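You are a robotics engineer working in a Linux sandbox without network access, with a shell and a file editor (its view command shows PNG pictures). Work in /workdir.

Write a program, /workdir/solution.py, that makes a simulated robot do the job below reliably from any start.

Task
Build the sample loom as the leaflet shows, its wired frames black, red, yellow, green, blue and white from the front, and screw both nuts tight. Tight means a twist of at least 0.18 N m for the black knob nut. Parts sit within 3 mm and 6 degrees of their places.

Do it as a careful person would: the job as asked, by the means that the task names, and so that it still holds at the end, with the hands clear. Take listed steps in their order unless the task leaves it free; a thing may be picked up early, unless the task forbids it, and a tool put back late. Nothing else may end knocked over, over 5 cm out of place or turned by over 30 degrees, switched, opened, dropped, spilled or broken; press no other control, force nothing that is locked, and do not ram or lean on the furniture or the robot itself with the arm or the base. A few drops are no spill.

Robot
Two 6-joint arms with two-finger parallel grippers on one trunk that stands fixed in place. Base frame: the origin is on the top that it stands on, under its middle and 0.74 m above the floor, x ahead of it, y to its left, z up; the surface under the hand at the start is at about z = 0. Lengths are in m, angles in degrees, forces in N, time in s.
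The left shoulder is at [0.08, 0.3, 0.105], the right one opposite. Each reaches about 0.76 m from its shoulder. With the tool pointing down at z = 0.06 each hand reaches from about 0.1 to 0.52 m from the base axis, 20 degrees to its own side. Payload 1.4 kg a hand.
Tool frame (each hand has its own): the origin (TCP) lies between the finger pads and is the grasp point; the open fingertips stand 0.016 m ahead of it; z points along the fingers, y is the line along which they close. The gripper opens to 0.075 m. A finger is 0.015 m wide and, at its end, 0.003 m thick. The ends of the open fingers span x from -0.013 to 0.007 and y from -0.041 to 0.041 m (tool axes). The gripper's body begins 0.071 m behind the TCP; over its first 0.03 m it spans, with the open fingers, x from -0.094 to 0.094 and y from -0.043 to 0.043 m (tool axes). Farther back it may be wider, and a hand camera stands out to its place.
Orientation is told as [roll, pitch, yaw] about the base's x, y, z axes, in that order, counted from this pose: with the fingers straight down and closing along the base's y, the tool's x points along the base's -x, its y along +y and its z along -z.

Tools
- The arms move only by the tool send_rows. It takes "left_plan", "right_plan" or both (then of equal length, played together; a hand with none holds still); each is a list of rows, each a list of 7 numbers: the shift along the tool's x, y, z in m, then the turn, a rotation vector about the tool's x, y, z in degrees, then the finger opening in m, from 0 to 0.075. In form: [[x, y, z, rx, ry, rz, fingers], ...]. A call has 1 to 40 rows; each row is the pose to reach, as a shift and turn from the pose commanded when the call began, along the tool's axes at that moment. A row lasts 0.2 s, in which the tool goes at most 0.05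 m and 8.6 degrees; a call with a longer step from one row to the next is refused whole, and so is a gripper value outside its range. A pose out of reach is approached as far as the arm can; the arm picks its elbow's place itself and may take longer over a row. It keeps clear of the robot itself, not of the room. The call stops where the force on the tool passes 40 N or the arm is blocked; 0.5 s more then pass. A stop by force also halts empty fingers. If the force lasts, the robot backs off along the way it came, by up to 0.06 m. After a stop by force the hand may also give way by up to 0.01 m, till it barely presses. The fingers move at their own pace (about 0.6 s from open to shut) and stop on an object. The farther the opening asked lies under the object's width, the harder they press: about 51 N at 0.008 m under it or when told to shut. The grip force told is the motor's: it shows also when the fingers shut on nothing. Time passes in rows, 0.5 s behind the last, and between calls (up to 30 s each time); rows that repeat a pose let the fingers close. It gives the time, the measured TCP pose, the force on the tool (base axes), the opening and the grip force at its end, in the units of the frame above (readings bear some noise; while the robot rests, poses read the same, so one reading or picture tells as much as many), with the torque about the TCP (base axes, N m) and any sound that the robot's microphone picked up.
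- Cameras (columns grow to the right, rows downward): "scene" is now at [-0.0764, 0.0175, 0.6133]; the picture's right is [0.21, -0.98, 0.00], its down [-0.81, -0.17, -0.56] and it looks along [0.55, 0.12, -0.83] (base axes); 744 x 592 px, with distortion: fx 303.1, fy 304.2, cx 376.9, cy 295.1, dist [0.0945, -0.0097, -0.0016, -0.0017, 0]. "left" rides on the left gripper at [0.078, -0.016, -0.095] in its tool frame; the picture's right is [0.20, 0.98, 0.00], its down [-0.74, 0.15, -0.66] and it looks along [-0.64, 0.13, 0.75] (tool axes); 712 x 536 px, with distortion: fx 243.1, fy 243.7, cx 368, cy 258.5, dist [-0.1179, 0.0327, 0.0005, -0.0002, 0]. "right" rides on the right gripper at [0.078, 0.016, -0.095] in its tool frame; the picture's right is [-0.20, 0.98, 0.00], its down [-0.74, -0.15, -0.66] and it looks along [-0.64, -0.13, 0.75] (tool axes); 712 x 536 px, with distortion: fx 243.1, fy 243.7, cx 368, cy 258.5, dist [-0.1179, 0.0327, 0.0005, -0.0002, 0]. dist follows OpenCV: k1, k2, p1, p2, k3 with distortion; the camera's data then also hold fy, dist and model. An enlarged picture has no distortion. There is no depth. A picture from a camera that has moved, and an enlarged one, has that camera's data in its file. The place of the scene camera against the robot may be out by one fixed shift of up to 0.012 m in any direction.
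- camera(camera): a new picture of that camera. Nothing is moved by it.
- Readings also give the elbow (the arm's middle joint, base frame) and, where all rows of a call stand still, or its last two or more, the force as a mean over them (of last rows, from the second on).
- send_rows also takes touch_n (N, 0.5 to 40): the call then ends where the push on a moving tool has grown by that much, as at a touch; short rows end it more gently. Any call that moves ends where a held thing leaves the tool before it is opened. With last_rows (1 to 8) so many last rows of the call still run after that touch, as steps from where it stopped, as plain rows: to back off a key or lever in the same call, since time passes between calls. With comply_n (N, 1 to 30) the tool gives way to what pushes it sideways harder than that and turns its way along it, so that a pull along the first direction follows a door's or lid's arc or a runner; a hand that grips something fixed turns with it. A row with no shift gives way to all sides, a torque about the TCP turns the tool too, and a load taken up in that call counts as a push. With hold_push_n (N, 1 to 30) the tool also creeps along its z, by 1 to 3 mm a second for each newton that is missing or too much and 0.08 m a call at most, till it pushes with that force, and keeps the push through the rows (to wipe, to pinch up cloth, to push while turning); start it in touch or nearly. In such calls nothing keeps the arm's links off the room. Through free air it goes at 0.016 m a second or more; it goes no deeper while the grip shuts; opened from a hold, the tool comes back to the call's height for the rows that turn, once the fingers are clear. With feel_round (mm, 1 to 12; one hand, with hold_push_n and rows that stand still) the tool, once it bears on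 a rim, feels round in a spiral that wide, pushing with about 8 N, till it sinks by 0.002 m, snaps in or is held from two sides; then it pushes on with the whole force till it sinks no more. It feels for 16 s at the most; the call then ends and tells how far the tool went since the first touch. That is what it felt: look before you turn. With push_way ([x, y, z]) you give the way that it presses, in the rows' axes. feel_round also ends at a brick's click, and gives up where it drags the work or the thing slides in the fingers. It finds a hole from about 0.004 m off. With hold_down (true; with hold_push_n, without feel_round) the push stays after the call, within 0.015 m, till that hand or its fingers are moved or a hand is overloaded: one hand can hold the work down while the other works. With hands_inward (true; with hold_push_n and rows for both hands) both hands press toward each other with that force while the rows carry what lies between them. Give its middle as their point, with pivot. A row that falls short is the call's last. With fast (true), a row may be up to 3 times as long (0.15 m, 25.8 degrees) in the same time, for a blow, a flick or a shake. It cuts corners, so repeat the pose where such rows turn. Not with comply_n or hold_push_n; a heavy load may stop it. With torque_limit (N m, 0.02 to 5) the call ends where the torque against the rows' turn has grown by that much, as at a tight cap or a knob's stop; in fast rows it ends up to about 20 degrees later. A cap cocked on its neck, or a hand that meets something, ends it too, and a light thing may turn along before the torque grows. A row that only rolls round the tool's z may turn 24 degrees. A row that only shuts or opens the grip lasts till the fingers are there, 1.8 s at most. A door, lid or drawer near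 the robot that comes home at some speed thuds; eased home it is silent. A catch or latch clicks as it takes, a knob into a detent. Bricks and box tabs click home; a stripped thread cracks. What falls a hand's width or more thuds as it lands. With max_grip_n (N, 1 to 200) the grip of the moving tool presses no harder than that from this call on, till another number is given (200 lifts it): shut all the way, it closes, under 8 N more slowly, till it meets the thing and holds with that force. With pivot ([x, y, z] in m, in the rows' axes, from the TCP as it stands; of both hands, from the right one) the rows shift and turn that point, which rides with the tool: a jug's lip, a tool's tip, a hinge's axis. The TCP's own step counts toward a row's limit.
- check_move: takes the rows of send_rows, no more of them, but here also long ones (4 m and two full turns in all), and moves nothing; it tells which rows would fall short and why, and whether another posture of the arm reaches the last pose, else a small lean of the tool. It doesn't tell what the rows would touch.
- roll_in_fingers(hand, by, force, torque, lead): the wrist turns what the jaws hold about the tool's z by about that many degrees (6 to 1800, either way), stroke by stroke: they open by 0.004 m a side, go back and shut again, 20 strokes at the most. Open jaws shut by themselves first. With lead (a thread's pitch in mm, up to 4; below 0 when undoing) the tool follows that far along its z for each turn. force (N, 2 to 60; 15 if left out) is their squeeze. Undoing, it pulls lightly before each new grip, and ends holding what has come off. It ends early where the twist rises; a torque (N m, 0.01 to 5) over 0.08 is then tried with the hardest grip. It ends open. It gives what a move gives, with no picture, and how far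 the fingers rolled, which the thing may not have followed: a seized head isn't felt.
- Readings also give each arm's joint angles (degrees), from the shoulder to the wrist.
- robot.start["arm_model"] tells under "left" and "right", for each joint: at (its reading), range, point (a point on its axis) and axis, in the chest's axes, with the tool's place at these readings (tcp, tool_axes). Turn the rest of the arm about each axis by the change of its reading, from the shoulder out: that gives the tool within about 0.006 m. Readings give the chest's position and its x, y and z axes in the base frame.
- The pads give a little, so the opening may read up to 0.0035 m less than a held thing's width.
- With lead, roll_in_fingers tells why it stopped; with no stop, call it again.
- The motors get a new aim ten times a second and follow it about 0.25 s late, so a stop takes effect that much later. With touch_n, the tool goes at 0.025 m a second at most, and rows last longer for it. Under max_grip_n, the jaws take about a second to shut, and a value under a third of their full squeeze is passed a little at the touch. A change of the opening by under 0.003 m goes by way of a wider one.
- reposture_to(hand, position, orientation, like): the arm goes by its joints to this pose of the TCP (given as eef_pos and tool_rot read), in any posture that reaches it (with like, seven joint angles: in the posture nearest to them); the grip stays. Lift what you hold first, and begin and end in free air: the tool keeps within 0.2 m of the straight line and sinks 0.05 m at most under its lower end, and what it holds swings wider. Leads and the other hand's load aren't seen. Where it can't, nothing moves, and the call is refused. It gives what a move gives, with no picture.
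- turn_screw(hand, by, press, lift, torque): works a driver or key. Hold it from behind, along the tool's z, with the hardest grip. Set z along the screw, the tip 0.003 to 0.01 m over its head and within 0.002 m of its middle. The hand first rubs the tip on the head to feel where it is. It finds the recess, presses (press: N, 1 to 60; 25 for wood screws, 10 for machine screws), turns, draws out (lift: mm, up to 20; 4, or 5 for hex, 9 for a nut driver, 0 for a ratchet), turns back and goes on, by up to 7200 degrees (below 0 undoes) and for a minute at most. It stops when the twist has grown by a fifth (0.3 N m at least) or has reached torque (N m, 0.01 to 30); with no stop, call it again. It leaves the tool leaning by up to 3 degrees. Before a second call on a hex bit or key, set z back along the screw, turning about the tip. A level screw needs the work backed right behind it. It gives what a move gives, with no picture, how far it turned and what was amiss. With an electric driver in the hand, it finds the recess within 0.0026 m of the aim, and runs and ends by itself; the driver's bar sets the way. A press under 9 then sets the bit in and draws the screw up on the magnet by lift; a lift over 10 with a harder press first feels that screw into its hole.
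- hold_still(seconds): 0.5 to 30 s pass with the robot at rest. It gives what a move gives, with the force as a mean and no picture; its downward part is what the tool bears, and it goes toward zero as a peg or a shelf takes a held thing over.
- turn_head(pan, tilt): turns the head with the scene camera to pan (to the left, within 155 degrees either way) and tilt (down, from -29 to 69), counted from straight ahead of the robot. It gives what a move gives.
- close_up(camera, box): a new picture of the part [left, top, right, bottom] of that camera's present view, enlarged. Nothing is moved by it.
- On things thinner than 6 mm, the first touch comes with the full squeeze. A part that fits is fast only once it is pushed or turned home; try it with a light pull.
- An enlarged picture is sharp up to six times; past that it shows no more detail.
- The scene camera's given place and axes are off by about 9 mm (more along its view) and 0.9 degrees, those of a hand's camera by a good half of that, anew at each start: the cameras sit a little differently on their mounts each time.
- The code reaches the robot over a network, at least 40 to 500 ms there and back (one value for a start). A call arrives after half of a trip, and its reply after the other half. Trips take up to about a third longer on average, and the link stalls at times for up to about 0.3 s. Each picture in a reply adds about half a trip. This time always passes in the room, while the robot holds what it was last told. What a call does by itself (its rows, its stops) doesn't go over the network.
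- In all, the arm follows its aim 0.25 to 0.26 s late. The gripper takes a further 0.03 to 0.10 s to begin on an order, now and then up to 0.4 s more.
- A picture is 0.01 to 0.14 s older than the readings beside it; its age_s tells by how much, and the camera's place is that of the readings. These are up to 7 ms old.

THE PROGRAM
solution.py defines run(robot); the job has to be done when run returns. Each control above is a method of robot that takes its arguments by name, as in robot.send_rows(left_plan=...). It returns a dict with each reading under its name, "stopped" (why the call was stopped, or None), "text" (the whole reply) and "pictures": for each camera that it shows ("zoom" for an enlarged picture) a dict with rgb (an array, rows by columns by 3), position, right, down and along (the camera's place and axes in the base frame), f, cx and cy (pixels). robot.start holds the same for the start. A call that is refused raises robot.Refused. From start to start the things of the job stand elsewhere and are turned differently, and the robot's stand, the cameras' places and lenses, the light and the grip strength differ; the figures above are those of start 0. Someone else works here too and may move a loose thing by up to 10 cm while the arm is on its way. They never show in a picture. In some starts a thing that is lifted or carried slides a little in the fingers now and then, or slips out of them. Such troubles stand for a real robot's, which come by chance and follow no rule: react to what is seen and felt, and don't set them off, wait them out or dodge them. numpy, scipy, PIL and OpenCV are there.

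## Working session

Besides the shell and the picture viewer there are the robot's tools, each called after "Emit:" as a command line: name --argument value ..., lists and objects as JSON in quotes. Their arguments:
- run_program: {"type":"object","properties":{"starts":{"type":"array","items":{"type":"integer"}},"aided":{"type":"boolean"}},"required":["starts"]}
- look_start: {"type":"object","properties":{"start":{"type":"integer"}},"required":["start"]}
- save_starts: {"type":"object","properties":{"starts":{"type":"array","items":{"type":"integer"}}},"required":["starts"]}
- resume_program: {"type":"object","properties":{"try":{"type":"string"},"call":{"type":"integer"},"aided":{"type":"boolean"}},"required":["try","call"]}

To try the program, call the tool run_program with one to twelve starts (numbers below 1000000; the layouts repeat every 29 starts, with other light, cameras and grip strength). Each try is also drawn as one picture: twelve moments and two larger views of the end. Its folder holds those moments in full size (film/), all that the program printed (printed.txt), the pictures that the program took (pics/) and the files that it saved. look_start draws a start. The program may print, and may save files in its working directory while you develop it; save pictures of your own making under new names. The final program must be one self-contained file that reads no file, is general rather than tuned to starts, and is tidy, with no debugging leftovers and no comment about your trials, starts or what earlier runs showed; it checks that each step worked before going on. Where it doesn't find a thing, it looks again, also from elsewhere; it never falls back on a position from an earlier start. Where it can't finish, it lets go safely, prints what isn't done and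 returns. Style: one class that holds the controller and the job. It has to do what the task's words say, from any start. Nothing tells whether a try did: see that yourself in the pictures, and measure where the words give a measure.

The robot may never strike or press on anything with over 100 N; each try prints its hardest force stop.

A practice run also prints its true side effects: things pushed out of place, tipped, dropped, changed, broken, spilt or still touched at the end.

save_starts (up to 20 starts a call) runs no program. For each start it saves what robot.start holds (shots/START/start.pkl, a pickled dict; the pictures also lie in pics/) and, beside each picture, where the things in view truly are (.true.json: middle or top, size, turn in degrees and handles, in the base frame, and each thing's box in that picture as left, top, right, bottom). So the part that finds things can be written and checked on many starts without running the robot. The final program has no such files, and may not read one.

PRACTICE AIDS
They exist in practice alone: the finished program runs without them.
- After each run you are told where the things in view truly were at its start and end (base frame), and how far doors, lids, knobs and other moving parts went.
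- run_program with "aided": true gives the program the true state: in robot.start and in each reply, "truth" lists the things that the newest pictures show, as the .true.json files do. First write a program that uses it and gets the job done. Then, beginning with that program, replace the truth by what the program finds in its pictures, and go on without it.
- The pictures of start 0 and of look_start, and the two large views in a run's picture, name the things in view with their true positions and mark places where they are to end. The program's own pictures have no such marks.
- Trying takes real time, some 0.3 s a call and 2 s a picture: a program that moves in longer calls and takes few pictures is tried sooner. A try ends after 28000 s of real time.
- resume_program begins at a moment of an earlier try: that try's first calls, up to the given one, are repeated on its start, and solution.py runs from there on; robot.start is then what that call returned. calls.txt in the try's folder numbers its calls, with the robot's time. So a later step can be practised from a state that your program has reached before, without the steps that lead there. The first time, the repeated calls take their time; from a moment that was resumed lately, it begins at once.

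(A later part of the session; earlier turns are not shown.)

```bash
cd /workdir && cat src/d_vision.py dev/pm.py
```

```text
# ---------------------------------------------------------------- fitting shapes to pictures

LUMA = np.array([0.3, 0.5, 0.2], 'f4')
LOG_COLOURS = np.log(np.array(list(COLOURS.values())) + 15.0)
REACH = 7


def make_body(name, T, cov=np.zeros((6, 6)), shape=None, parent=None):
    """Something with a pose on its parent, and that pose's covariance in its own axes."""
    return SimpleNamespace(name=name, T=T, cov=cov, shape=shape, parent=parent)


def place_of(body):
    return body.T if body.parent is None else place_of(body.parent) @ body.T


def lineage(body):
    return [] if body is None else [body] + lineage(body.parent)


def make_shot(picture, camera):
    return SimpleNamespace(
        image=picture['rgb'].astype('f4'), camera=camera, blurred={},
        focal=np.array([picture['f'], picture.get('fy', picture['f'])]),
        centre=np.array([picture['cx'], picture['cy']]), dist=picture.get('dist', np.zeros(5)),
        size=np.array(picture['rgb'].shape[1::-1]))


def pixels(shot, points, camera=None):
    """Where points of the base frame lie in a picture; those out of view lie far outside it."""
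    camera = place_of(shot.camera) if camera is None else camera
    local = (points - camera[:3, 3]) @ camera[:3, :3]
    flat = local[..., :2] / np.maximum(local[..., 2:], 1e-3)
    flat *= np.minimum(1, 2.4 / np.maximum(np.linalg.norm(flat, axis=-1, keepdims=True), 1e-9))
    x, y = flat[..., 0], flat[..., 1]
    k1, k2, p1, p2, k3 = shot.dist
    r = x * x + y * y
    grow = 1 + r * (k1 + r * (k2 + r * k3))
    bent = np.stack([x * grow + 2 * p1 * x * y + p2 * (r + 2 * x * x),
                     y * grow + p1 * (r + 2 * y * y) + 2 * p2 * x * y], -1)
    return bent * shot.focal + shot.centre


def in_picture(shot, spots, border=4):
    return ((spots > border) & (spots < shot.size - 1 - border)).all(-1)


def colours_at(shot, spots, blur):
    if blur not in shot.blurred:
        shot.blurred[blur] = cv2.GaussianBlur(shot.image, (0, 0), blur)
    grid = spots.reshape(len(spots), -1, 2).astype('f4')
    found = cv2.remap(shot.blurred[blur], grid, None, cv2.INTER_LINEAR, borderMode=cv2.BORDER_REPLICATE)
    return found.reshape(spots.shape[:-1] + (3,))


def contour(edges, T, eye):
    """The edge samples as they show from a point: places, outward ways, directions, and which face it."""
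    eye = (eye - T[:3, 3]) @ T[:3, :3]
    sight = edges.points - eye
    sight -= edges.along * (sight * edges.along).sum(1, keepdims=True)
    across = unit(np.cross(edges.along, sight))
    front1, front2 = (edges.n1 * sight).sum(1) < 0, (edges.n2 * sight).sum(1) < 0
    out = unit(edges.n1 + edges.n2)
    rim = front1 != front2
    out[rim] = (across * np.sign((across * out).sum(1, keepdims=True)))[rim]
    curved = edges.kind == ROUND
    sine = np.minimum(edges.radius / np.maximum(np.linalg.norm(sight, axis=1), 1e-6), 0.9)[:, None]
    out[curved] = (across * np.sqrt(1 - sine ** 2) - unit(sight) * sine)[curved]
    facing = curved | np.where(edges.kind == CONCAVE, front1 & front2, front1 | front2)
    return carry(T, edges.points + out * edges.radius[:, None]), out @ T[:3, :3].T, edges.along @ T[:3, :3].T, facing


def visible_edges(shot, targets, scenery, scale, most=600):
    """Sample points on the targets' edges that the camera sees, with the change of colour to expect."""
    eye = place_of(shot.camera)[:3, 3]
    rows = []
    for index, body in enumerate(targets):
        edges = body.shape.edges
        points, out, along, facing = contour(edges, place_of(body), eye)
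        spots = pixels(shot, points)
        stretch = np.linalg.norm(pixels(shot, points + along * edges.length[:, None]) - spots, axis=1)
        stretch *= facing & in_picture(shot, spots)
        run = np.cumsum(stretch)
        keep = np.flatnonzero(np.diff(run // max(2 + 1.5 * scale, run[-1] / (2 * most)), prepend=0) > 0)
        rows.append((points[keep], out[keep], along[keep], np.full(len(keep), index), keep,
                     edges.number[keep] + 1000 * index, edges.kind[keep]))
    points, out, along, owner, sample, edge, kind = [np.concatenate(column) for column in zip(*rows)]
    bodies = [(body.shape, place_of(body)) for body in scenery]
    sight = points + out * 0.4 * MM - eye
    length = np.linalg.norm(sight, axis=1)
    seen = cast(eye, unit(sight), bodies)[0] > length - 0.3 * MM
    points, along, owner, sample, edge, kind, length = [
        a[seen] for a in (points, along, owner, sample, edge, kind, length)]
    spots = pixels(shot, points)
    across = unit(np.cross(along, points - eye))
    normal = unit(pixels(shot, points + along * 1e-5) - spots)[:, ::-1] * [1, -1]
    zoom = ((pixels(shot, points + across * 1e-5) - spots) * normal).sum(1) / 1e-5
    step = across * (1.2 * scale / np.where(np.abs(zoom) < 1, 1, zoom))[:, None]
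    (far1, stuff1, face1, _), (far2, stuff2, face2, _) = [
        cast(eye, unit(points + sign * step - eye), bodies) for sign in (1, -1)]
    change = LOG_COLOURS[stuff1] - LOG_COLOURS[stuff2]
    brighter = change @ LUMA
    tint = change - change.mean(1, keepdims=True)
    tint = 2.0 * unit(tint) * np.minimum(1, np.linalg.norm(tint, axis=1, keepdims=True) / 0.2)
    lean = np.clip(brighter / 0.9 + 0.45 * (face1[:, 2] - face2[:, 2]), -1, 1)
    distinct = (stuff1 != stuff2) | ((face1 * face2).sum(1) < 0.9) | (np.abs(far1 - far2) > 6 * MM)
    keep = distinct & (np.minimum(far1, far2) > length - 0.012 - 8 * np.linalg.norm(step, axis=1))
    crowd = np.bincount(edge[keep], minlength=edge.max(initial=0) + 1)[edge]
    weight = np.where(kind == CONCAVE, 0.5, 1.0) / np.sqrt(1 + crowd / 8)
    local = np.zeros_like(points)
    for index, body in enumerate(targets):
        local[owner == index] = carry(inverse(place_of(body)), points[owner == index])
    return SimpleNamespace(
        local=local[keep], owner=owner[keep], sample=sample[keep], normal=normal[keep], weight=weight[keep],
        zoom=np.abs(zoom[keep]), unsigned=(1 / (1 + np.abs(lean)))[keep].astype('f4'),
        signed=(tint + (lean / (1 + np.abs(lean)))[:, None] * LUMA)[keep].astype('f4'))


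def edge_motion(shot, marks, targets, free):
    """The samples' pixels, and how these move with each free body's whitened steps."""
    points = np.zeros_like(marks.local)
    for index, body in enumerate(targets):
        points[marks.owner == index] = carry(place_of(body), marks.local[marks.owner == index])
    spots = pixels(shot, points)
    slope = np.stack([pixels(shot, points + way * 1e-6) - spots for way in np.eye(3)], -1) / 1e-6
    columns = []
    for body, root in free:
        T = place_of(body)
        sign = np.array([any(b is body for b in lineage(t)) for t in targets], float)[marks.owner]
        sign -= any(b is body for b in lineage(shot.camera))
        shift = slope @ T[:3, :3] * sign[:, None, None]
        columns.append(np.concatenate([shift, np.cross(carry(inverse(T), points)[:, None], shift)], -1) @ root)
    return spots, np.concatenate(columns, -1)


def edge_response(change, marks, rows=slice(None)):
    """How well relative changes of colour (sample, place, colour) agree with the edge expected."""
    return np.abs(change @ LUMA) * marks.unsigned[rows, None] + np.einsum('npc,nc->np', change, marks.signed[rows])


def saturate(response):
    response = np.maximum(response, 0) ** 2
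    return response / (response + 0.12 ** 2)


def edge_candidates(shot, marks, spots, scale):
    """The best few edges across each sample: their offsets in pixels and their strengths."""
    steps = np.arange(-REACH - 2, REACH + 3) * scale
    tangent = marks.normal[:, ::-1] * [1, -1]
    grid = (spots[:, None, None] + steps[:, None, None] * marks.normal[:, None, None]
            + np.array([-1.5, 0, 1.5])[:, None] * scale * tangent[:, None, None])
    profile = colours_at(shot, grid, 0.6 * scale).mean(2)
    level = profile.mean(1, keepdims=True) + 15
    response = edge_response((profile[:, 2:] - profile[:, :-2]) / level, marks) * 1.5
    before, here, after = response[:, :-2], response[:, 1:-1], response[:, 2:]
    strength = saturate(here) * ((here > before) & (here >= after))
    offset = steps[2:-2] + scale * 0.5 * (after - before) / np.maximum(2 * here - before - after, 1e-6)
    best = np.argsort(-strength, axis=1)[:, :3]
    return np.take_along_axis(offset, best, 1), np.take_along_axis(strength, best, 1)


def fit(shots, targets, scenery, rng, beam=6):
    """Moves the uncertain bodies and cameras until the targets' edges lie on those of the pictures.

    Returns the share of each target's outline that found an edge, the number of samples on it, and
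    the fit's score. The poses are changed in place; the new covariances come with the result.
    """
    chains = [b for body in targets + [shot.camera for shot in shots] for b in lineage(body)]
    free = []
    for body in {id(b): b for b in chains if b.cov.any()}.values():
        values, vectors = np.linalg.eigh(body.cov)
        free.append((body, (vectors * np.sqrt(np.abs(values)))[:, values > 1e-13]))
    before = [body.T for body, _ in free]
    ends = np.cumsum([0] + [root.shape[1] for _, root in free])
    result = SimpleNamespace(support={b.name: 0.0 for b in targets}, count={b.name: 0 for b in targets},
                             score=0.0, surprise=0.0, covs=[], before=list(zip([b for b, _ in free], before)))

    def move(state):
        for (body, root), T, a, b in zip(free, before, ends, ends[1:]):
            body.T = T @ nudge(root @ state[a:b])

    def outline(scales):
        views = [(shot, visible_edges(shot, targets, scenery, scale), scale) for shot, scale in zip(shots, scales)]
        return [view for view in views if len(view[1].owner) >= 5]

    def settle(state, views, widths):
        move(state)
        columns = []
        for shot, marks, scale in views:
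            spots, motion = edge_motion(shot, marks, targets, free)
            offset, strength = edge_candidates(shot, marks, spots, scale)
            columns.append((np.einsum('na,nak->nk', marks.normal, motion), offset, strength, marks.weight,
                            marks.owner, np.hypot(0.8 * scale, 0.15 * MM * marks.zoom)))
        slope, offset, strength, weight, owner, blur = [np.concatenate(column) for column in zip(*columns)]
        step = np.zeros(len(state))
        for width in widths:
            near = strength * np.exp(-0.5 * ((offset - (slope @ step)[:, None]) / (width * blur[:, None])) ** 2)
            share = near / (near.sum(1, keepdims=True) + 0.25) * (weight / blur ** 2 / width)[:, None]
            normal = np.eye(len(state)) + slope.T @ (slope * share.sum(1)[:, None])
            step = np.linalg.solve(normal, slope.T @ (share * offset).sum(1) - state)
        state, found = state + step, near.max(1)
        score = (weight * found).sum() / (weight.sum() + 10) - 0.002 * (state @ state)
        return SimpleNamespace(state=state, score=score, normal=normal, found=found, weight=weight, owner=owner)

    views = outline([1] * len(shots))
    if not views or not free:
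        return result
    shots = [view[0] for view in views]
    doubt = [np.sqrt(np.median((edge_motion(shot, marks, targets, free)[1] ** 2).sum((1, 2))))
             for shot, marks, _ in views]
    level = int(np.clip(np.log2(max(doubt) / 4), 0, 2))
    ladder = [[min(2 ** k, 2 ** int(np.clip(np.log2(d / 4), 0, 2))) for d in doubt] for k in range(level, -1, -1)]
    views = outline(ladder[0]) if level else views
    if not views:
        return result
    trials = int(np.clip(12 * max(doubt) ** 2, 300, 12000))
    states = rng.standard_normal((trials, ends[-1])) * rng.uniform(0.3, 1.3, (trials, 1))
    scores, shifts = -0.002 * (states ** 2).sum(1), []
    for shot, marks, scale in views:
        rows = np.unique(np.linspace(0, len(marks.owner) - 1, 200).astype(int))
        spots, motion = edge_motion(shot, marks, targets, free)
        moved = (spots[rows, :, None] + motion[rows] @ states.T).transpose(0, 2, 1).astype('f4')
        one, other = [colours_at(shot, moved + sign * 1.5 * scale * marks.normal[rows, None].astype('f4'), 0.8 * scale)
                      for sign in (1, -1)]
        found = saturate(0.6 * edge_response((one - other) / ((one + other) / 2 + 15), marks, rows))
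        scores += marks.weight[rows] @ found / marks.weight[rows].sum() / len(views)
        shifts.append(moved[::10].transpose(1, 0, 2) / scale)
    shifts, guesses = np.concatenate(shifts, 1), [np.zeros(ends[-1])]
    for _ in range(beam):
        best = scores.argmax()
        guesses.append(states[best])
        scores[np.linalg.norm(shifts - shifts[best], axis=2).mean(1) < 2.5] = -9
    for scales in ladder:
        fits = []
        for state in guesses:
            move(state)
            own = outline(scales) if level else views
            if own:
                first = settle(state, own, np.geomspace(3, 1.3, 8))
                fits.append(settle(first.state, own, np.geomspace(1.8, 1, 8)))
        fits.sort(key=lambda f: -f.score)
        guesses = [f.state for f in fits[:max(2, len(fits) // 2)]]
    move(guesses[0] if guesses else np.zeros(ends[-1]))
    views = outline([1] * len(shots))
    if not guesses or not views:
        move(np.zeros(ends[-1]))
        return result
    last = settle(guesses[0], views, np.geomspace(1.5, 1, 10))
    move(last.state)
    cov = np.linalg.inv(last.normal)
    result.covs = [(body, root @ cov[a:b, a:b] @ root.T) for (body, root), a, b in zip(free, ends, ends[1:])]
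    result.score, result.surprise, result.views = last.score, np.sqrt(last.state @ last.state), views
    for index, body in enumerate(targets):
        own = last.owner == index
        result.count[body.name] = own.sum()
        result.support[body.name] = (last.found * last.weight)[own].sum() / (last.weight[own].sum() + 1)
    return result

"""parametric drawings, for measuring"""
P0=dict(
 b_t=14,b_bev=1.5,g_y=71.5,g_w=6.4,g_wall=8,g_h=22,g_l=124.6,g_end=9,g_bev=.6,p_y=101,p_r=9,p_h=131,st_r=4,st_bev=.5,l_x0=-133,l_x1=-113,l_y=40,
 s_bev=.5,s_ch=2,s_x1=8,s_x2=24,s_x3=42,s_w=3.5,s_z=30,s_bx=80,s_bw=5.5,s_bz=30,s_cx=112,s_cw=4.6,s_cz=48,s_end=64,s_step=52,s_low=83,s_lowx=56.5,
 f_t=3,f_h=62,f_bar=10,f_bar0=10,f_in=55,f_out=65,f_rt=5,f_tw=11,f_tt=5,f_bev=.5,f_tbev=1,
 r_x=10,r_y=70,r_w=5,r_h=22,r_gap=3.6,r_t=6,r_px=105,r_py=75,r_first=10,
 q_x=80,q_w=10,q_h=20,q_gap=6.6,q_out=18,q_px=90,q_py=44,
 c_l=65,c_w=4,c_h=4,c_bev=1.2,c_tbev=.6,
 m_l=65,m_f=8,m_r=12,m_rw=14,m_p=5,m_fr=15,
 t_y=101,t_r=5,n_r=15,n_h=4,n_bev=.6,
 k_x0=-2.5,k_x1=6.5,k_z=16,k_near=.095,k_far=.76,k_t0=2.6,k_z1=-16,k_t1=5.4,k_t2=19.5)
def drawings(P,lib):
    from types import SimpleNamespace
    import numpy as np
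    p=SimpleNamespace(**P); box,prism,cylinder,polygon,loft=lib.box,lib.prism,lib.cylinder,lib.polygon,lib.loft
    D={}
    base=[box(137,115,(0,p.b_t),'cherry',p.b_bev),box((p.l_x0,p.l_x1),p.l_y,(p.b_t,p.b_t+.1),'label')]
    for s in (1,-1):
        y=s*p.g_y;o=p.g_w+p.g_wall
        base+=[box(p.g_l,(y+k*p.g_w,y+k*o),(p.b_t,p.g_h),'cherry',p.g_bev) for k in(1,-1)]
        base+=[box((k*p.g_l,k*(p.g_l+p.g_end)),(y-o,y+o),(p.b_t,p.g_h),'cherry',p.g_bev) for k in(1,-1)]
        base+=[cylinder((0,s*p.p_y),p.p_r,'z',p.b_t,p.p_h-.1,'post'),cylinder((0,s*p.p_y),p.p_r,'z',p.p_h-.1,p.p_h,'steel'),cylinder((0,s*p.p_y),p.st_r,'z',p.p_h,155,'steel',p.st_bev,12)]
    D['base']=base
    def col(a,b,h,l=0,r=0):
        o=[(a,0),(b,0)]+([(b,h-p.s_ch),(b-p.s_ch,h)] if r else [(b,h)])+([(a+p.s_ch,h),(a,h-p.s_ch)] if l else [(a,h)])
        return o
    w=p.s_w
    half=[col(p.s_x1-w,p.s_x1+w,p.s_z),col(p.s_x1+w,p.s_x2-w,115,1,1),col(p.s_x2-w,p.s_x2+w,p.s_z),col(p.s_x2+w,p.s_x3-w,115,1,1),col(p.s_x3-w,p.s_x3+w,p.s_z),
      col(p.s_x3+w,p.s_lowx,p.s_low,1,1),col(p.s_lowx,p.s_bx-p.s_bw,p.s_step,0,1),col(p.s_bx-p.s_bw,p.s_bx+p.s_bw,p.s_bz),col(p.s_bx+p.s_bw,p.s_cx-p.s_cw,p.s_end,1,1),
      col(p.s_cx-p.s_cw,p.s_cx+p.s_cw,p.s_cz),col(p.s_cx+p.s_cw,124,p.s_end,1,1)]
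    D['side']=[prism(col(w-p.s_x1,p.s_x1-w,115,1,1),'y',-6,6,'pine',p.s_bev)]+[prism(np.array(o)*[s,1],'y',-6,6,'pine',p.s_bev) for o in half for s in(1,-1)]
    for c in ('white','blue','green','yellow','red','black'):
        D[c]=[box(p.f_t,p.f_in,(0,p.f_bar0),c,p.f_bev),box(p.f_t,p.f_in,(p.f_h-p.f_bar,p.f_h),c,p.f_bev),box(p.f_tt,p.f_tw,(p.f_h,82),c,p.f_tbev)]+[b for s in(1,-1) for b in(box(p.f_rt,(s*p.f_in,s*p.f_out),(0,p.f_h),c,p.f_bev),box(p.f_t,(s*p.f_out,s*81),(0,p.f_h),c,p.f_bev))]
    xs=np.arange(6)*35-87.5
    ends=[(xs[0]-p.r_gap-p.r_first,xs[0]-p.r_gap)]+[(x+p.r_gap,x+35-p.r_gap) for x in xs[:-1]]+[(xs[-1]+p.r_gap,xs[-1]+p.r_gap+p.r_first)]
    D['rack']=[box(p.r_px,p.r_py,(0,6),'cherry',.8)]+[box(e,(s*p.r_y-p.r_w,s*p.r_y+p.r_w),(6,p.r_h),'cherry',.8) for e in ends for s in(1,-1)]
    D['stand']=[box(p.q_px,p.q_py,(0,6),'cherry',.8)]+[box((s*p.q_x-p.q_w,s*p.q_x+p.q_w),e,(6,p.q_h),'cherry',.8) for s in(1,-1) for e in((-26-p.q_out,-26-p.q_gap),(-26+p.q_gap,26-p.q_gap),(26+p.q_gap,26+p.q_out))]
    D['bar']=[box(8,p.c_l,8,'pine',p.c_bev)]+[box(p.c_w,(s*p.c_l,s*81),p.c_h,'pine',p.c_tbev) for s in(1,-1)]
    for n,m,r in(('cloth','cherry',p.m_r),('warp','purple',p.m_rw)):
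        D[n]=[cylinder((0,0),r,'y',p.m_f-p.m_l,p.m_l-p.m_f,m)]+[b for s in(1,-1) for b in(prism(polygon((0,0),p.m_fr,8),'y',s*(p.m_l-p.m_f),s*p.m_l,'cherry'),cylinder((0,0),p.m_p,'y',s*p.m_l,s*83,'steel',sides=12))]
    D['rail']=[box(20,115,6,'cherry')]+[cylinder((0,s*p.t_y),p.t_r,'z',6,6.1,'hole',sides=20) for s in(1,-1)]
    D['nut']=[cylinder((0,0),p.n_r,'z',-8,8,'knob',p.n_bev,32),cylinder((0,0),p.n_h,'z',8,8.1,'hole',sides=16)]
    def ring(z,t,s): return np.array([(p.k_x0-p.k_far*(16-z),0,z),(p.k_x1+p.k_near*(16-z),0,z),(p.k_x1+p.k_near*(16-z),s*t,z),(p.k_x0-p.k_far*(16-z),s*t,z)])*.001
    for s in(1,-1):
        D[f'finger{s}']=[loft(ring(p.k_z,p.k_t0,s),ring(p.k_z1,p.k_t1,s),'finger'),loft(ring(p.k_z1,p.k_t1,s),ring(-58,p.k_t2,s),'finger'),loft(ring(-58,p.k_t2,s),ring(-70,p.k_t2,s),'finger')]
    D['palm']=[box((-94,13),43,(-101,-67),'finger'),cylinder((-44,0),32,'z',-200,-101,'finger')]
    return D
```

```bash
cd /workdir && cat dev/dl.py dev/vt.py dev/t1.py dev/build.py solution.py
```

```text
"""development helpers"""
import numpy as np, pickle, time
from scipy.spatial.transform import Rotation as Ro
np.set_printoptions(precision=4,suppress=True,linewidth=170)
R0=np.diag([-1.,1,-1])
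SIDE={'left':1,'right':-1}
def pose(p=(0,0,0),R=None):
    T=np.eye(4); T[:3,3]=p
    if R is not None: T[:3,:3]=R
    return T
def rot(ax,deg): return Ro.from_euler(ax,deg,degrees=True).as_matrix()
def tool(p,yaw=0,tilt=0,roll=0):
    return pose(p,rot('z',yaw)@rot('y',-tilt)@rot('x',roll)@R0)
def inv(T):
    I=np.eye(4); I[:3,:3]=T[:3,:3].T; I[:3,3]=-T[:3,:3].T@T[:3,3]; return I
def rv(R): return Ro.from_matrix(R[:3,:3]).as_rotvec(degrees=True)
LO=np.array([-148,-88,2,-88,-88,-118.]);HI=np.array([148,118,175,88,88,118.])
L1=.264;L2=np.hypot(.245,.06);BETA=np.degrees(np.arctan2(.06,.245));TCP=np.array([.044,0,.1663])
def fk(h,q):
    a,q2,q3,q4,r,s=q
    p=np.array([.02,0,.105])+rot('y',q2)@[0,0,L1]+rot('y',q2+q3-90)@[.245,0,.06]
    Rp=rot('y',q2+q3+q4-180); p=p+Rp@[0,0,-.074]
    R=Rp@rot('x',r)@rot('z',s)@R0
    p=p+R@TCP
    return pose(rot('z',a)@p+[.06,.3*SIDE[h],0],rot('z',a)@R)
def ik(h,T):
    W=T[:3,3]-T[:3,:3]@TCP-[.06,.3*SIDE[h],0]
    a=np.degrees(np.arctan2(W[1],W[0]))
    ph,r,s=Ro.from_matrix(rot('z',-a)@T[:3,:3]@R0).as_euler('YXZ',degrees=True)
    x=np.hypot(W[0],W[1])+.074*np.sin(np.radians(ph))-.02; z=W[2]+.074*np.cos(np.radians(ph))-.105
    c=(x*x+z*z-L1*L1-L2*L2)/(2*L1*L2)
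    if abs(c)>1: return None
    e=np.arccos(c)
    q2=np.degrees(np.arctan2(x,z)-np.arctan2(L2*np.sin(e),L1+L2*c)); q3=np.degrees(e)+BETA
    return np.array([a,q2,q3,ph+180-q2-q3,r,s])
def margin(h,T):
    q=ik(h,T)
    if q is None: return -99
    return min((q-LO).min(),(HI-q).min(),(q[2]-BETA-15))
def read(r,h): return pose(r[h+'_eef_pos'],Ro.from_euler('xyz',r[h+'_tool_rot'],degrees=True).as_matrix()@R0)
def joints(r,h):
    j=r[h+'_joint angles'];s=SIDE[h]
    return np.array([-s*j[0],j[1],j[3],j[4],s*(j[5]-90),s*j[6]])
def campose(p):
    R=np.c_[p['right'],p['down'],p['along']]; u,_,v=np.linalg.svd(R)
    return pose(p['position'],u@v)
def interp(A,B,t):
    return pose(A[:3,3]*(1-t)+B[:3,3]*t,A[:3,:3]@Ro.from_rotvec(rv(A[:3,:3].T@B[:3,:3])*t,degrees=True).as_matrix())
class Dev:
    def __init__(s,robot):
        s.robot=robot;s.r=robot.start;s.cmd={h:read(s.r,h) for h in SIDE};s.open={h:.075 for h in SIDE};s.log=[]
    def rows(s,h,Ts,op=None,**k):
        if op is not None: s.open[h]=op
        for i in range(0,len(Ts),40):
            I=inv(s.cmd[h]); rows=[[*map(float,(I@T)[:3,3]),*map(float,rv(I@T)),s.open[h]] for T in Ts[i:i+40]]
            s.r=s.robot.send_rows(**{h+'_plan':rows},**k); s.cmd[h]=Ts[i:i+40][-1]
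            s.note('rows',h)
            if s.r['stopped'] or any('reach' in x for x in s.r): print('!!',s.r['stopped'],[(x,s.r[x]) for x in s.r if 'reach' in x])
        return s.r
    def note(s,kind,h,**k):
        s.log.append(dict(kind=kind,h=h,cmd={a:b.copy() for a,b in s.cmd.items()},r={a:b for a,b in s.r.items() if a not in('pictures','text')},**k))
    def go(s,h,T,step=.04,turn=7,op=None,hold=0,**k):
        A=s.cmd[h]; n=max(1,int(np.ceil(max(np.linalg.norm(T[:3,3]-A[:3,3])/step,np.linalg.norm(rv(inv(A)@T))/turn))))
        Ts=[interp(A,T,(i+1)/n) for i in range(n)]+[T]*hold
        m=min(margin(h,X) for X in Ts)
        if m<0: print('MARGIN',m)
        return s.rows(h,Ts,op,**k)
    def jgo(s,h,T,op=None,hold=0):
        a=ik(h,s.cmd[h]);b=ik(h,T);n=1
        while True:
            Ts=[s.cmd[h]]+[fk(h,a+(b-a)*(i+1)/n) for i in range(n)]
            if all(np.linalg.norm((inv(x)@y)[:3,3])<.045 and np.linalg.norm(rv(inv(x)@y))<8 for x,y in zip(Ts,Ts[1:])): break
            n+=1
        return s.rows(h,Ts[1:]+[T]*hold,op)
    def sync(s,h,T):
        s.r=s.robot.reposture_to(hand=h,position=T[:3,3].tolist(),orientation=Ro.from_matrix(T[:3,:3]@R0).as_euler('xyz',degrees=True).tolist()); s.cmd[h]=T; s.note('sync',h)
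    def pic(s,c,box=None,tag=''):
        r=s.robot.camera(camera=c) if box is None else s.robot.close_up(camera=c,box=[int(b) for b in box])
        p=r['pictures'][c if box is None else 'zoom']; s.note('pic',c,pic=p,tag=tag,box=box,truth=r.get('truth')); return p
    def save(s): pickle.dump(s.log,open('log.pkl','wb'))
import cv2
def project(p,X,C=None):
    C=campose(p) if C is None else C
    Y=(np.atleast_2d(X)-C[:3,3])@C[:3,:3]; x=Y[:,0]/Y[:,2];y=Y[:,1]/Y[:,2]
    if 'dist' in p and p['dist'] is not None:
        k1,k2,p1,p2,k3=p['dist'];r=x*x+y*y;g=1+r*(k1+r*(k2+r*k3))
        x,y=x*g+2*p1*x*y+p2*(r+2*x*x),y*g+p1*(r+2*y*y)+2*p2*x*y
    return np.c_[p['f']*x+p['cx'],p.get('fy',p['f'])*y+p['cy']]
def corners(c,s): return np.array([[c[0]+a*s[0]/2,c[1]+b*s[1]/2,c[2]+d*s[2]/2] for a in(-1,1) for b in(-1,1) for d in (-1,1)])
def boxof(p,X,m=20):
    u=project(p,X);H,W=p['rgb'].shape[:2]
    return [max(0,u[:,0].min()-m),max(0,u[:,1].min()-m),min(W,u[:,0].max()+m),min(H,u[:,1].max()+m)]
"""vision test helpers"""
import sys; sys.path.insert(0,'/workdir/dev')
import numpy as np, pickle, json, time, cv2
import lib, pm
from lib import *
from PIL import Image
np.set_printoptions(precision=4,suppress=True,linewidth=170)
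def campose(p):
    u,_,v=np.linalg.svd(np.c_[p['right'],p['down'],p['along']]); return pose(p['position'],u@v)
def load(f):
    p=json.load(open(f+'.json')); p['rgb']=np.array(Image.open(f+'.png').convert('RGB')); return p
def draw(shot,targets,scenery,up=1,bright=1.):
    m=visible_edges(shot,targets,scenery,1,most=3000)
    im=cv2.resize(np.clip(shot.image*bright,0,255).astype('u1'),None,fx=up,fy=up,interpolation=cv2.INTER_CUBIC)
    for i,b in enumerate(targets):
        if not (m.owner==i).any(): continue
        for u in pixels(shot,carry(place_of(b),m.local[m.owner==i])):
            x,y=np.round((u+.5)*up-.5).astype(int); im[y:y+1+(up>1),x:x+1+(up>1)]=[(0,255,255),(255,0,255),(0,255,0),(255,255,0)][i%4]
    return im
def mont(ims,cols,out='/workdir/dev/a.png',f=1):
    w=max(i.shape[1] for i in ims);h=max(i.shape[0] for i in ims)
    W=np.zeros((h*((len(ims)+cols-1)//cols),w*cols,3),'u1')
    for k,i in enumerate(ims): W[(k//cols)*h:(k//cols)*h+i.shape[0],(k%cols)*w:(k%cols)*w+i.shape[1]]=i
    if f!=1: W=cv2.resize(W,None,fx=f,fy=f,interpolation=cv2.INTER_AREA)
    Image.fromarray(W).save(out)
def truth(s):
    th={}
    for c in ['scene','left','right']:
        for t in json.load(open(f'/workdir/shots/{s%29}/pics/000_{c}.true.json'))['things']: th[(t['name'],tuple(t['centre']))]=t
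    out=[]
    for t in th.values():
        n=t['name'];c=np.array(t['centre']);y=t['yaw']
        k={'loom base':'base','loom side frame':'side','cross bar':'bar','top rail':'rail','black knob nut':'nut','purple warp beam':'warp','bare cloth beam':'cloth'}.get(n,n.split()[0])
        if k in('base','side') or 'heddle' in n or 'reed' in n or 'raddle' in n: c[2]=t['foot_top_z'][0]
        out.append((k,pose(c,rot('z',y+90))))
    y=[T for k,T in out if k=='yellow'][0]
    out+=[('rack',pose((y[0,3]+.0875,y[1,3],0))),('stand',pose((.355,y[1,3]+.59,0)))]
    return out
MOUNT={h:pose((.078,-.016*s,-.0944),Rotation.from_rotvec(r,degrees=True).as_matrix()) for h,s,r in(('left',1,[-34.3446,-27.9505,74.6851]),('right',-1,[-29.4922,-36.2218,96.8053]))}
def fmt(d): return ' '.join(f'{k}:{v:.2f}' if isinstance(v,float) else f'{k}:{v}' for k,v in d.items())
from vt import *
t=time.time();S={k:make_shape(v) for k,v in pm.drawings(pm.P0,lib).items()};print(time.time()-t,{k:len(s.edges.kind) for k,s in S.items()})
rng=np.random.default_rng(0)
log=pickle.load(open('/workdir/runs/006_start3/log.pkl','rb'))+pickle.load(open('/workdir/runs/007_start3/log.pkl','rb'))
ims=[]
for i,e in enumerate(log):
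    if e['kind']!='pic' or e['box'] is not None or e['h']=='scene': continue
    h=e['h'];p=e['pic']
    B=[make_body(f'{k}{j}',T,shape=S[k]) for j,(k,T) in enumerate(truth(3))]
    tool=make_body('tool',campose(p)@inverse(MOUNT[h]),spread(6,3.5))
    cam=make_body('cam',MOUNT[h],parent=tool); w=e['r'][h+'_grip_width']
    G=[make_body(f'f{s}',pose((0,s*w/2,0)),shape=S[f'finger{s}'],parent=tool) for s in(1,-1)]+[make_body('palm',np.eye(4),shape=S['palm'],parent=tool)]
    shot=make_shot(p,cam);t=time.time();T0=tool.T
    r=fit([shot],B,B+G,rng)
    print(i,h,e['tag'],f'{time.time()-t:.1f}s score {r.score:.2f}',(gap(T0,tool.T)*np.r_[[1000]*3,[1/DEG]*3]).round(1))
    ims.append(draw(shot,B+G,B+G))
mont(ims[:6]+ims[6:9],3)
import glob,sys
src=''.join(open(f).read() for f in sorted(glob.glob('/workdir/src/*.py')))
open('/workdir/dev/lib.py','w').write(src)
import sys; sys.path.insert(0,'/workdir/dev')
from dl import *
def run(robot):
    d=Dev(robot)
    try:
        L,R='left','right'
        def look(h,T,boxes,tag):
            d.go(h,T,hold=2); p=d.pic(h,tag=tag)
            for c,s in boxes: d.pic(h,boxof(p,corners(c,s)),tag)
        d.go(L,tool((.37,.295,.19),0,15))
        d.go(L,tool((.33,.17,.19),0,15),op=0)
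        side=((.355,.272,.064),(.248,.012,.115))
        look(L,tool((.35,.19,.15),75,25),[side],'side')
        look(L,tool((.30,.19,.16),65,25),[side],'side')
        look(L,tool((.40,.20,.15),85,10),[side],'side')
        d.go(L,tool((.33,.2,.19),0,15))
        # gripper seen from the scene camera
        d.go(L,tool((.22,.2,.17),0,15),op=.075)
        d.go(R,tool((.33,-.3,.2),0,20))
        for T,op in ((tool((.26,.07,.10),-90,0,0),.075),(tool((.26,.10,.14),-90,0,35),.075),(tool((.26,.10,.14),-90,0,35),0.),(tool((.28,.13,.2),-20,45,0),.075)):
            print(margin(L,T))
            d.go(L,T,op=op,hold=3); p=d.pic('scene',tag='grip')
            d.pic('scene',boxof(p,(T@np.c_[corners((0,0,-.06),(.2,.12,.16)),np.ones(8)].T).T[:,:3],0),'grip')
        # gripper seen from the other hand
        d.go(L,tool((.2,.12,.14),0,0),op=.075)
        d.go(R,tool((.22,-.2,.2),20,20),op=0)
        d.go(R,tool((.22,-.10,.24),55,30),hold=2)
        d.pic(R,tag='grip2')
        d.go(R,tool((.22,-.25,.2),0,20))
        # friction steps
        T0=tool((.3,.16,.13),-10,15); d.sync(L,T0)
        for ax in range(3):
            for s in (1,2,3,4,5,6,4,2,0,-1,-2,-3,-4,-5,-6,0):
                T=T0.copy(); T[ax,3]+=s*.001; d.go(L,T)
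                X=read(d.r,L); print(ax,s,((X[:3,3]-T0[:3,3])*1000).round(1),(joints(d.r,L)-ik(L,T)).round(1),d.r['left_wrist_force'])
    finally: d.save()
```

View /workdir/dev/a.png

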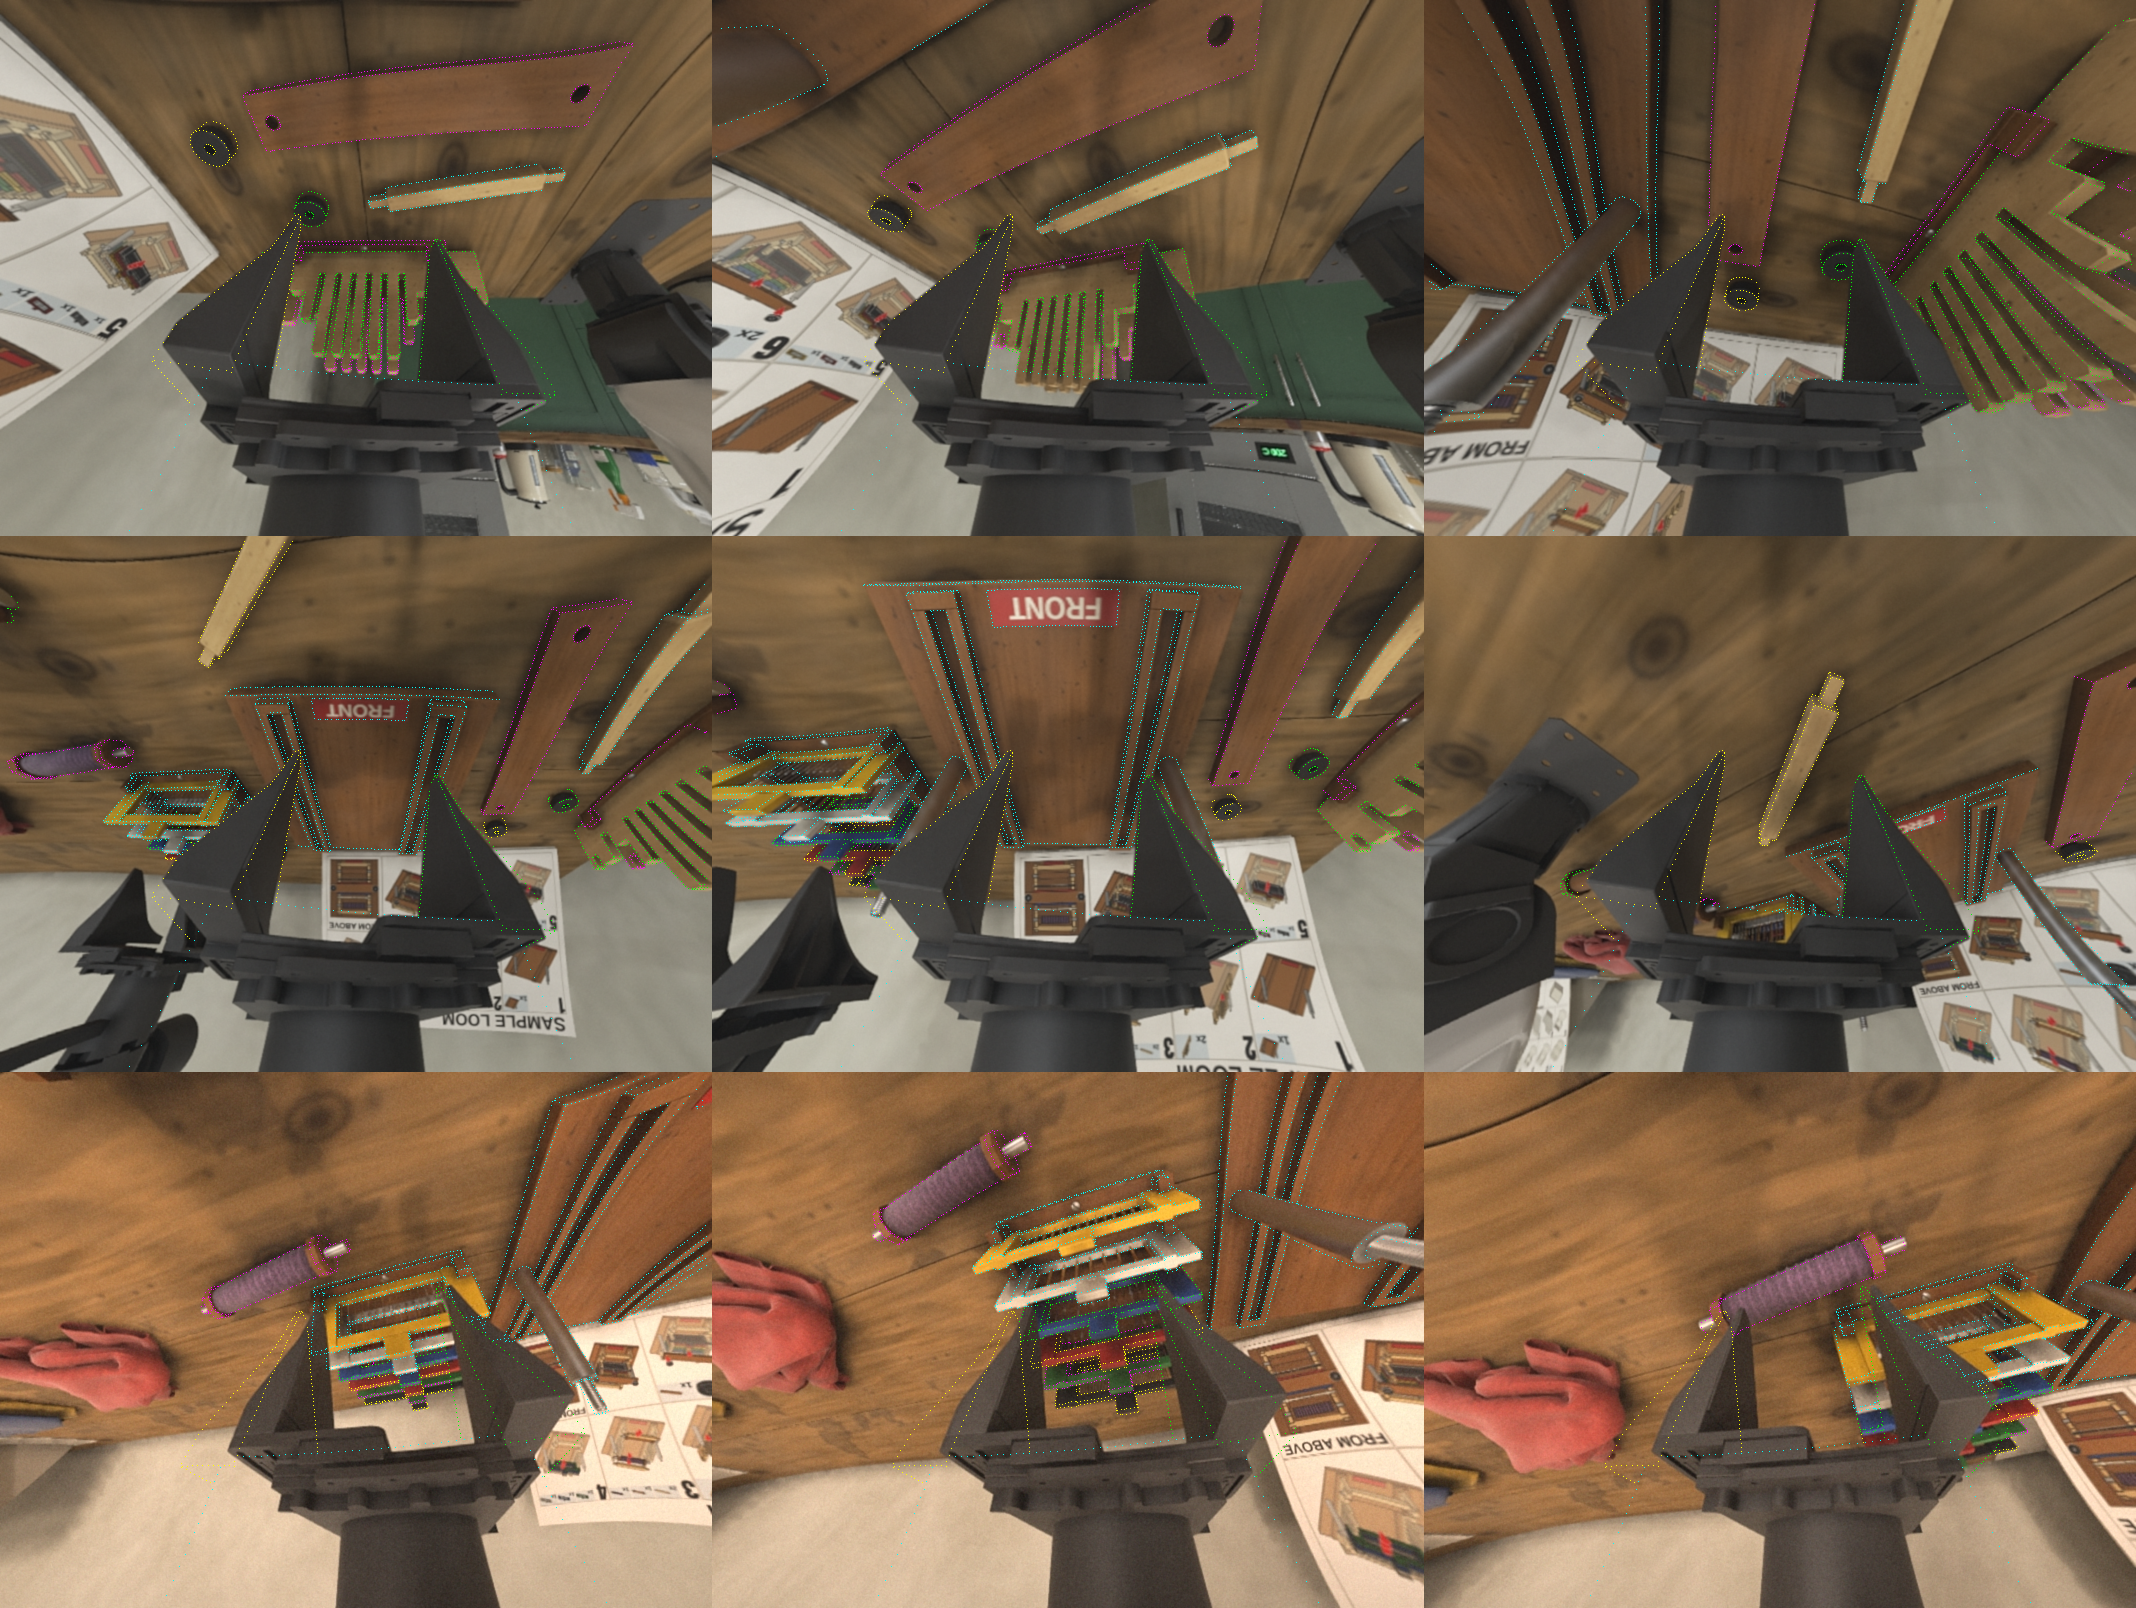

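```bash
cd /workdir && ls runs/003_start3/pics runs/006_start3/pics runs/007_start3/pics runs/005_start0/pics | grep -v json | tr '\n' ' '; cat shots/3/pics/000_scene.true.json | head -c 5000
```

```text
runs/003_start3/pics: 000_left.png 000_right.png 000_scene.png 001_zoom.png 002_zoom.png 003_zoom.png 004_zoom.png 005_zoom.png 006_zoom.png 007_zoom.png 008_zoom.png 009_zoom.png 010_zoom.png  runs/005_start0/pics: 000_left.png 000_right.png 000_scene.png 007_left.png 008_zoom.png  runs/006_start3/pics: 000_left.png 000_right.png 000_scene.png 005_left.png 006_zoom.png 007_zoom.png 008_zoom.png 010_left.png 011_zoom.png 012_zoom.png 015_left.png 016_zoom.png 017_zoom.png 018_zoom.png 021_left.png 022_zoom.png 023_zoom.png 024_zoom.png 027_left.png 028_zoom.png 029_zoom.png 032_left.png 033_zoom.png 041_right.png 042_zoom.png 043_zoom.png 044_zoom.png 046_right.png 047_zoom.png 049_right.png 050_zoom.png 053_right.png 054_zoom.png 058_right.png 059_scene.png 060_zoom.png 062_right.png 064_left.png 067_left.png 069_left.png 071_left.png  runs/007_start3/pics: 000_left.png 000_right.png 000_scene.png 005_left.png 006_zoom.png 008_left.png 009_zoom.png 011_left.png 012_zoom.png 019_scene.png 020_zoom.png 022_scene.png 023_zoom.png 025_scene.png 026_zoom.png 028_scene.png 029_zoom.png 034_right.png {"time_s": 0.0, "things": [{"name": "loom base", "centre": [0.38, -0.057, 0.078], "size": [0.23, 0.274, 0.155], "yaw": -94.0, "tilt": 0, "foot_top_z": [0.0, 0.155], "box": [321, 263, 438, 371]}, {"name": "loom side frame", "centre": [0.355, 0.324, 0.064], "size": [0.012, 0.248, 0.115], "yaw": -90.0, "tilt": 0, "foot_top_z": [0.006, 0.121], "box": [157, 276, 207, 399]}, {"name": "loom side frame", "centre": [0.355, 0.272, 0.064], "size": [0.012, 0.248, 0.115], "yaw": -90.0, "tilt":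 0, "foot_top_z": [0.006, 0.121], "box": [190, 274, 235, 395]}, {"name": "red heddle shaft", "centre": [0.457, -0.292, 0.047], "size": [0.162, 0.01, 0.082], "yaw": -90.0, "tilt": 0, "foot_top_z": [0.006, 0.088], "box": [435, 252, 506, 281]}, {"name": "yellow heddle shaft", "centre": [0.352, -0.292, 0.047], "size": [0.162, 0.01, 0.082], "yaw": -90.0, "tilt": 0, "foot_top_z": [0.006, 0.088], "box": [446, 287, 528, 317]}, {"name": "green heddle shaft", "centre": [0.492, -0.292, 0.047], "size": [0.162, 0.01, 0.082], "yaw": -90.0, "tilt": 0, "foot_top_z": [0.006, 0.088], "box": [432, 245, 503, 271]}, {"name": "blue heddle shaft", "centre": [0.422, -0.292, 0.047], "size": [0.162, 0.01, 0.082], "yaw": -90.0, "tilt": 0, "foot_top_z": [0.006, 0.088], "box": [439, 263, 514, 293]}, {"name": "black reed", "centre": [0.527, -0.292, 0.047], "size": [0.162, 0.01, 0.082], "yaw": -90.0, "tilt": 0, "foot_top_z": [0.006, 0.088], "box": [429, 234, 498, 261]}, {"name": "white raddle", "centre": [0.387, -0.292, 0.047], "size": [0.162, 0.01, 0.082], "yaw": -90.0, "tilt": 0, "foot_top_z": [0.006, 0.088], "box": [442, 275, 520, 304]}, {"name": "purple warp beam", "centre": [0.296, -0.394, 0.016], "size": [0.166, 0.032, 0.032], "yaw": 97.0, "tilt": 0, "foot_top_z": [0.0, 0.032], "box": [501, 316, 556, 341]}, {"name": "bare cloth beam", "centre": [0.15, -0.349, 0.016], "size": [0.166, 0.032, 0.032], "yaw": 80.0, "tilt": 0, "foot_top_z": [0.0, 0.032], "box": [503, 383, 539, 405]}, {"name": "cross bar", "centre": [0.159, -0.104, 0.008], "size": [0.162, 0.016, 0.016], "yaw": -52.0, "tilt": 0, "foot_top_z": [0.0, 0.016], "box": [385, 375, 446, 443]}, {"name": "cross bar", "centre": [0.263, 0.182, 0.008], "size": [0.162, 0.016, 0.016], "yaw": 10.0, "tilt": 0, "foot_top_z": [0.0, 0.016], "box": [255, 336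, 271, 414]}, {"name": "top rail", "centre": [0.305, 0.114, 0.006], "size": [0.23, 0.04, 0.012], "yaw": 3.0, "tilt": 0, "foot_top_z": [0.0, 0.012], "box": [287, 304, 312, 407]}, {"name": "black knob nut", "centre": [0.399, 0.202, 0.008], "size": [0.03, 0.03, 0.016], "yaw": -108.0, "tilt": 0, "foot_top_z": [0.0, 0.016], "box": [252, 309, 268, 323]}, {"name": "black knob nut", "centre": [0.462, 0.132, 0.008], "size": [0.03, 0.03, 0.016], "yaw": -78.0, "tilt": 0, "foot_top_z": [0.0, 0.016], "box": [286, 285, 300, 297]}]}
```

```bash
cd /workdir && cat dev/mont.py; cd runs/006_start3/pics && python /workdir/dev/mont.py /workdir/dev/a.png 3 006_zoom.png 007_zoom.png 008_zoom.png 011_zoom.png 012_zoom.png 016_zoom.png 017_zoom.png 018_zoom.png 022_zoom.png && python /workdir/dev/mont.py /workdir/dev/b.png 3 023_zoom.png 028_zoom.png 029_zoom.png 033_zoom.png 042_zoom.png 043_zoom.png 047_zoom.png 050_zoom.png 054_zoom.png
```

```text
import sys
from PIL import Image
out=sys.argv[1]; cols=int(sys.argv[2]); fs=sys.argv[3:]
ims=[Image.open(f).convert('RGB') for f in fs]
w=max(i.width for i in ims); h=max(i.height for i in ims)
W=Image.new('RGB',(w*cols,h*((len(ims)+cols-1)//cols)))
for k,i in enumerate(ims): W.paste(i,((k%cols)*w,(k//cols)*h))
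W.save(out)
```

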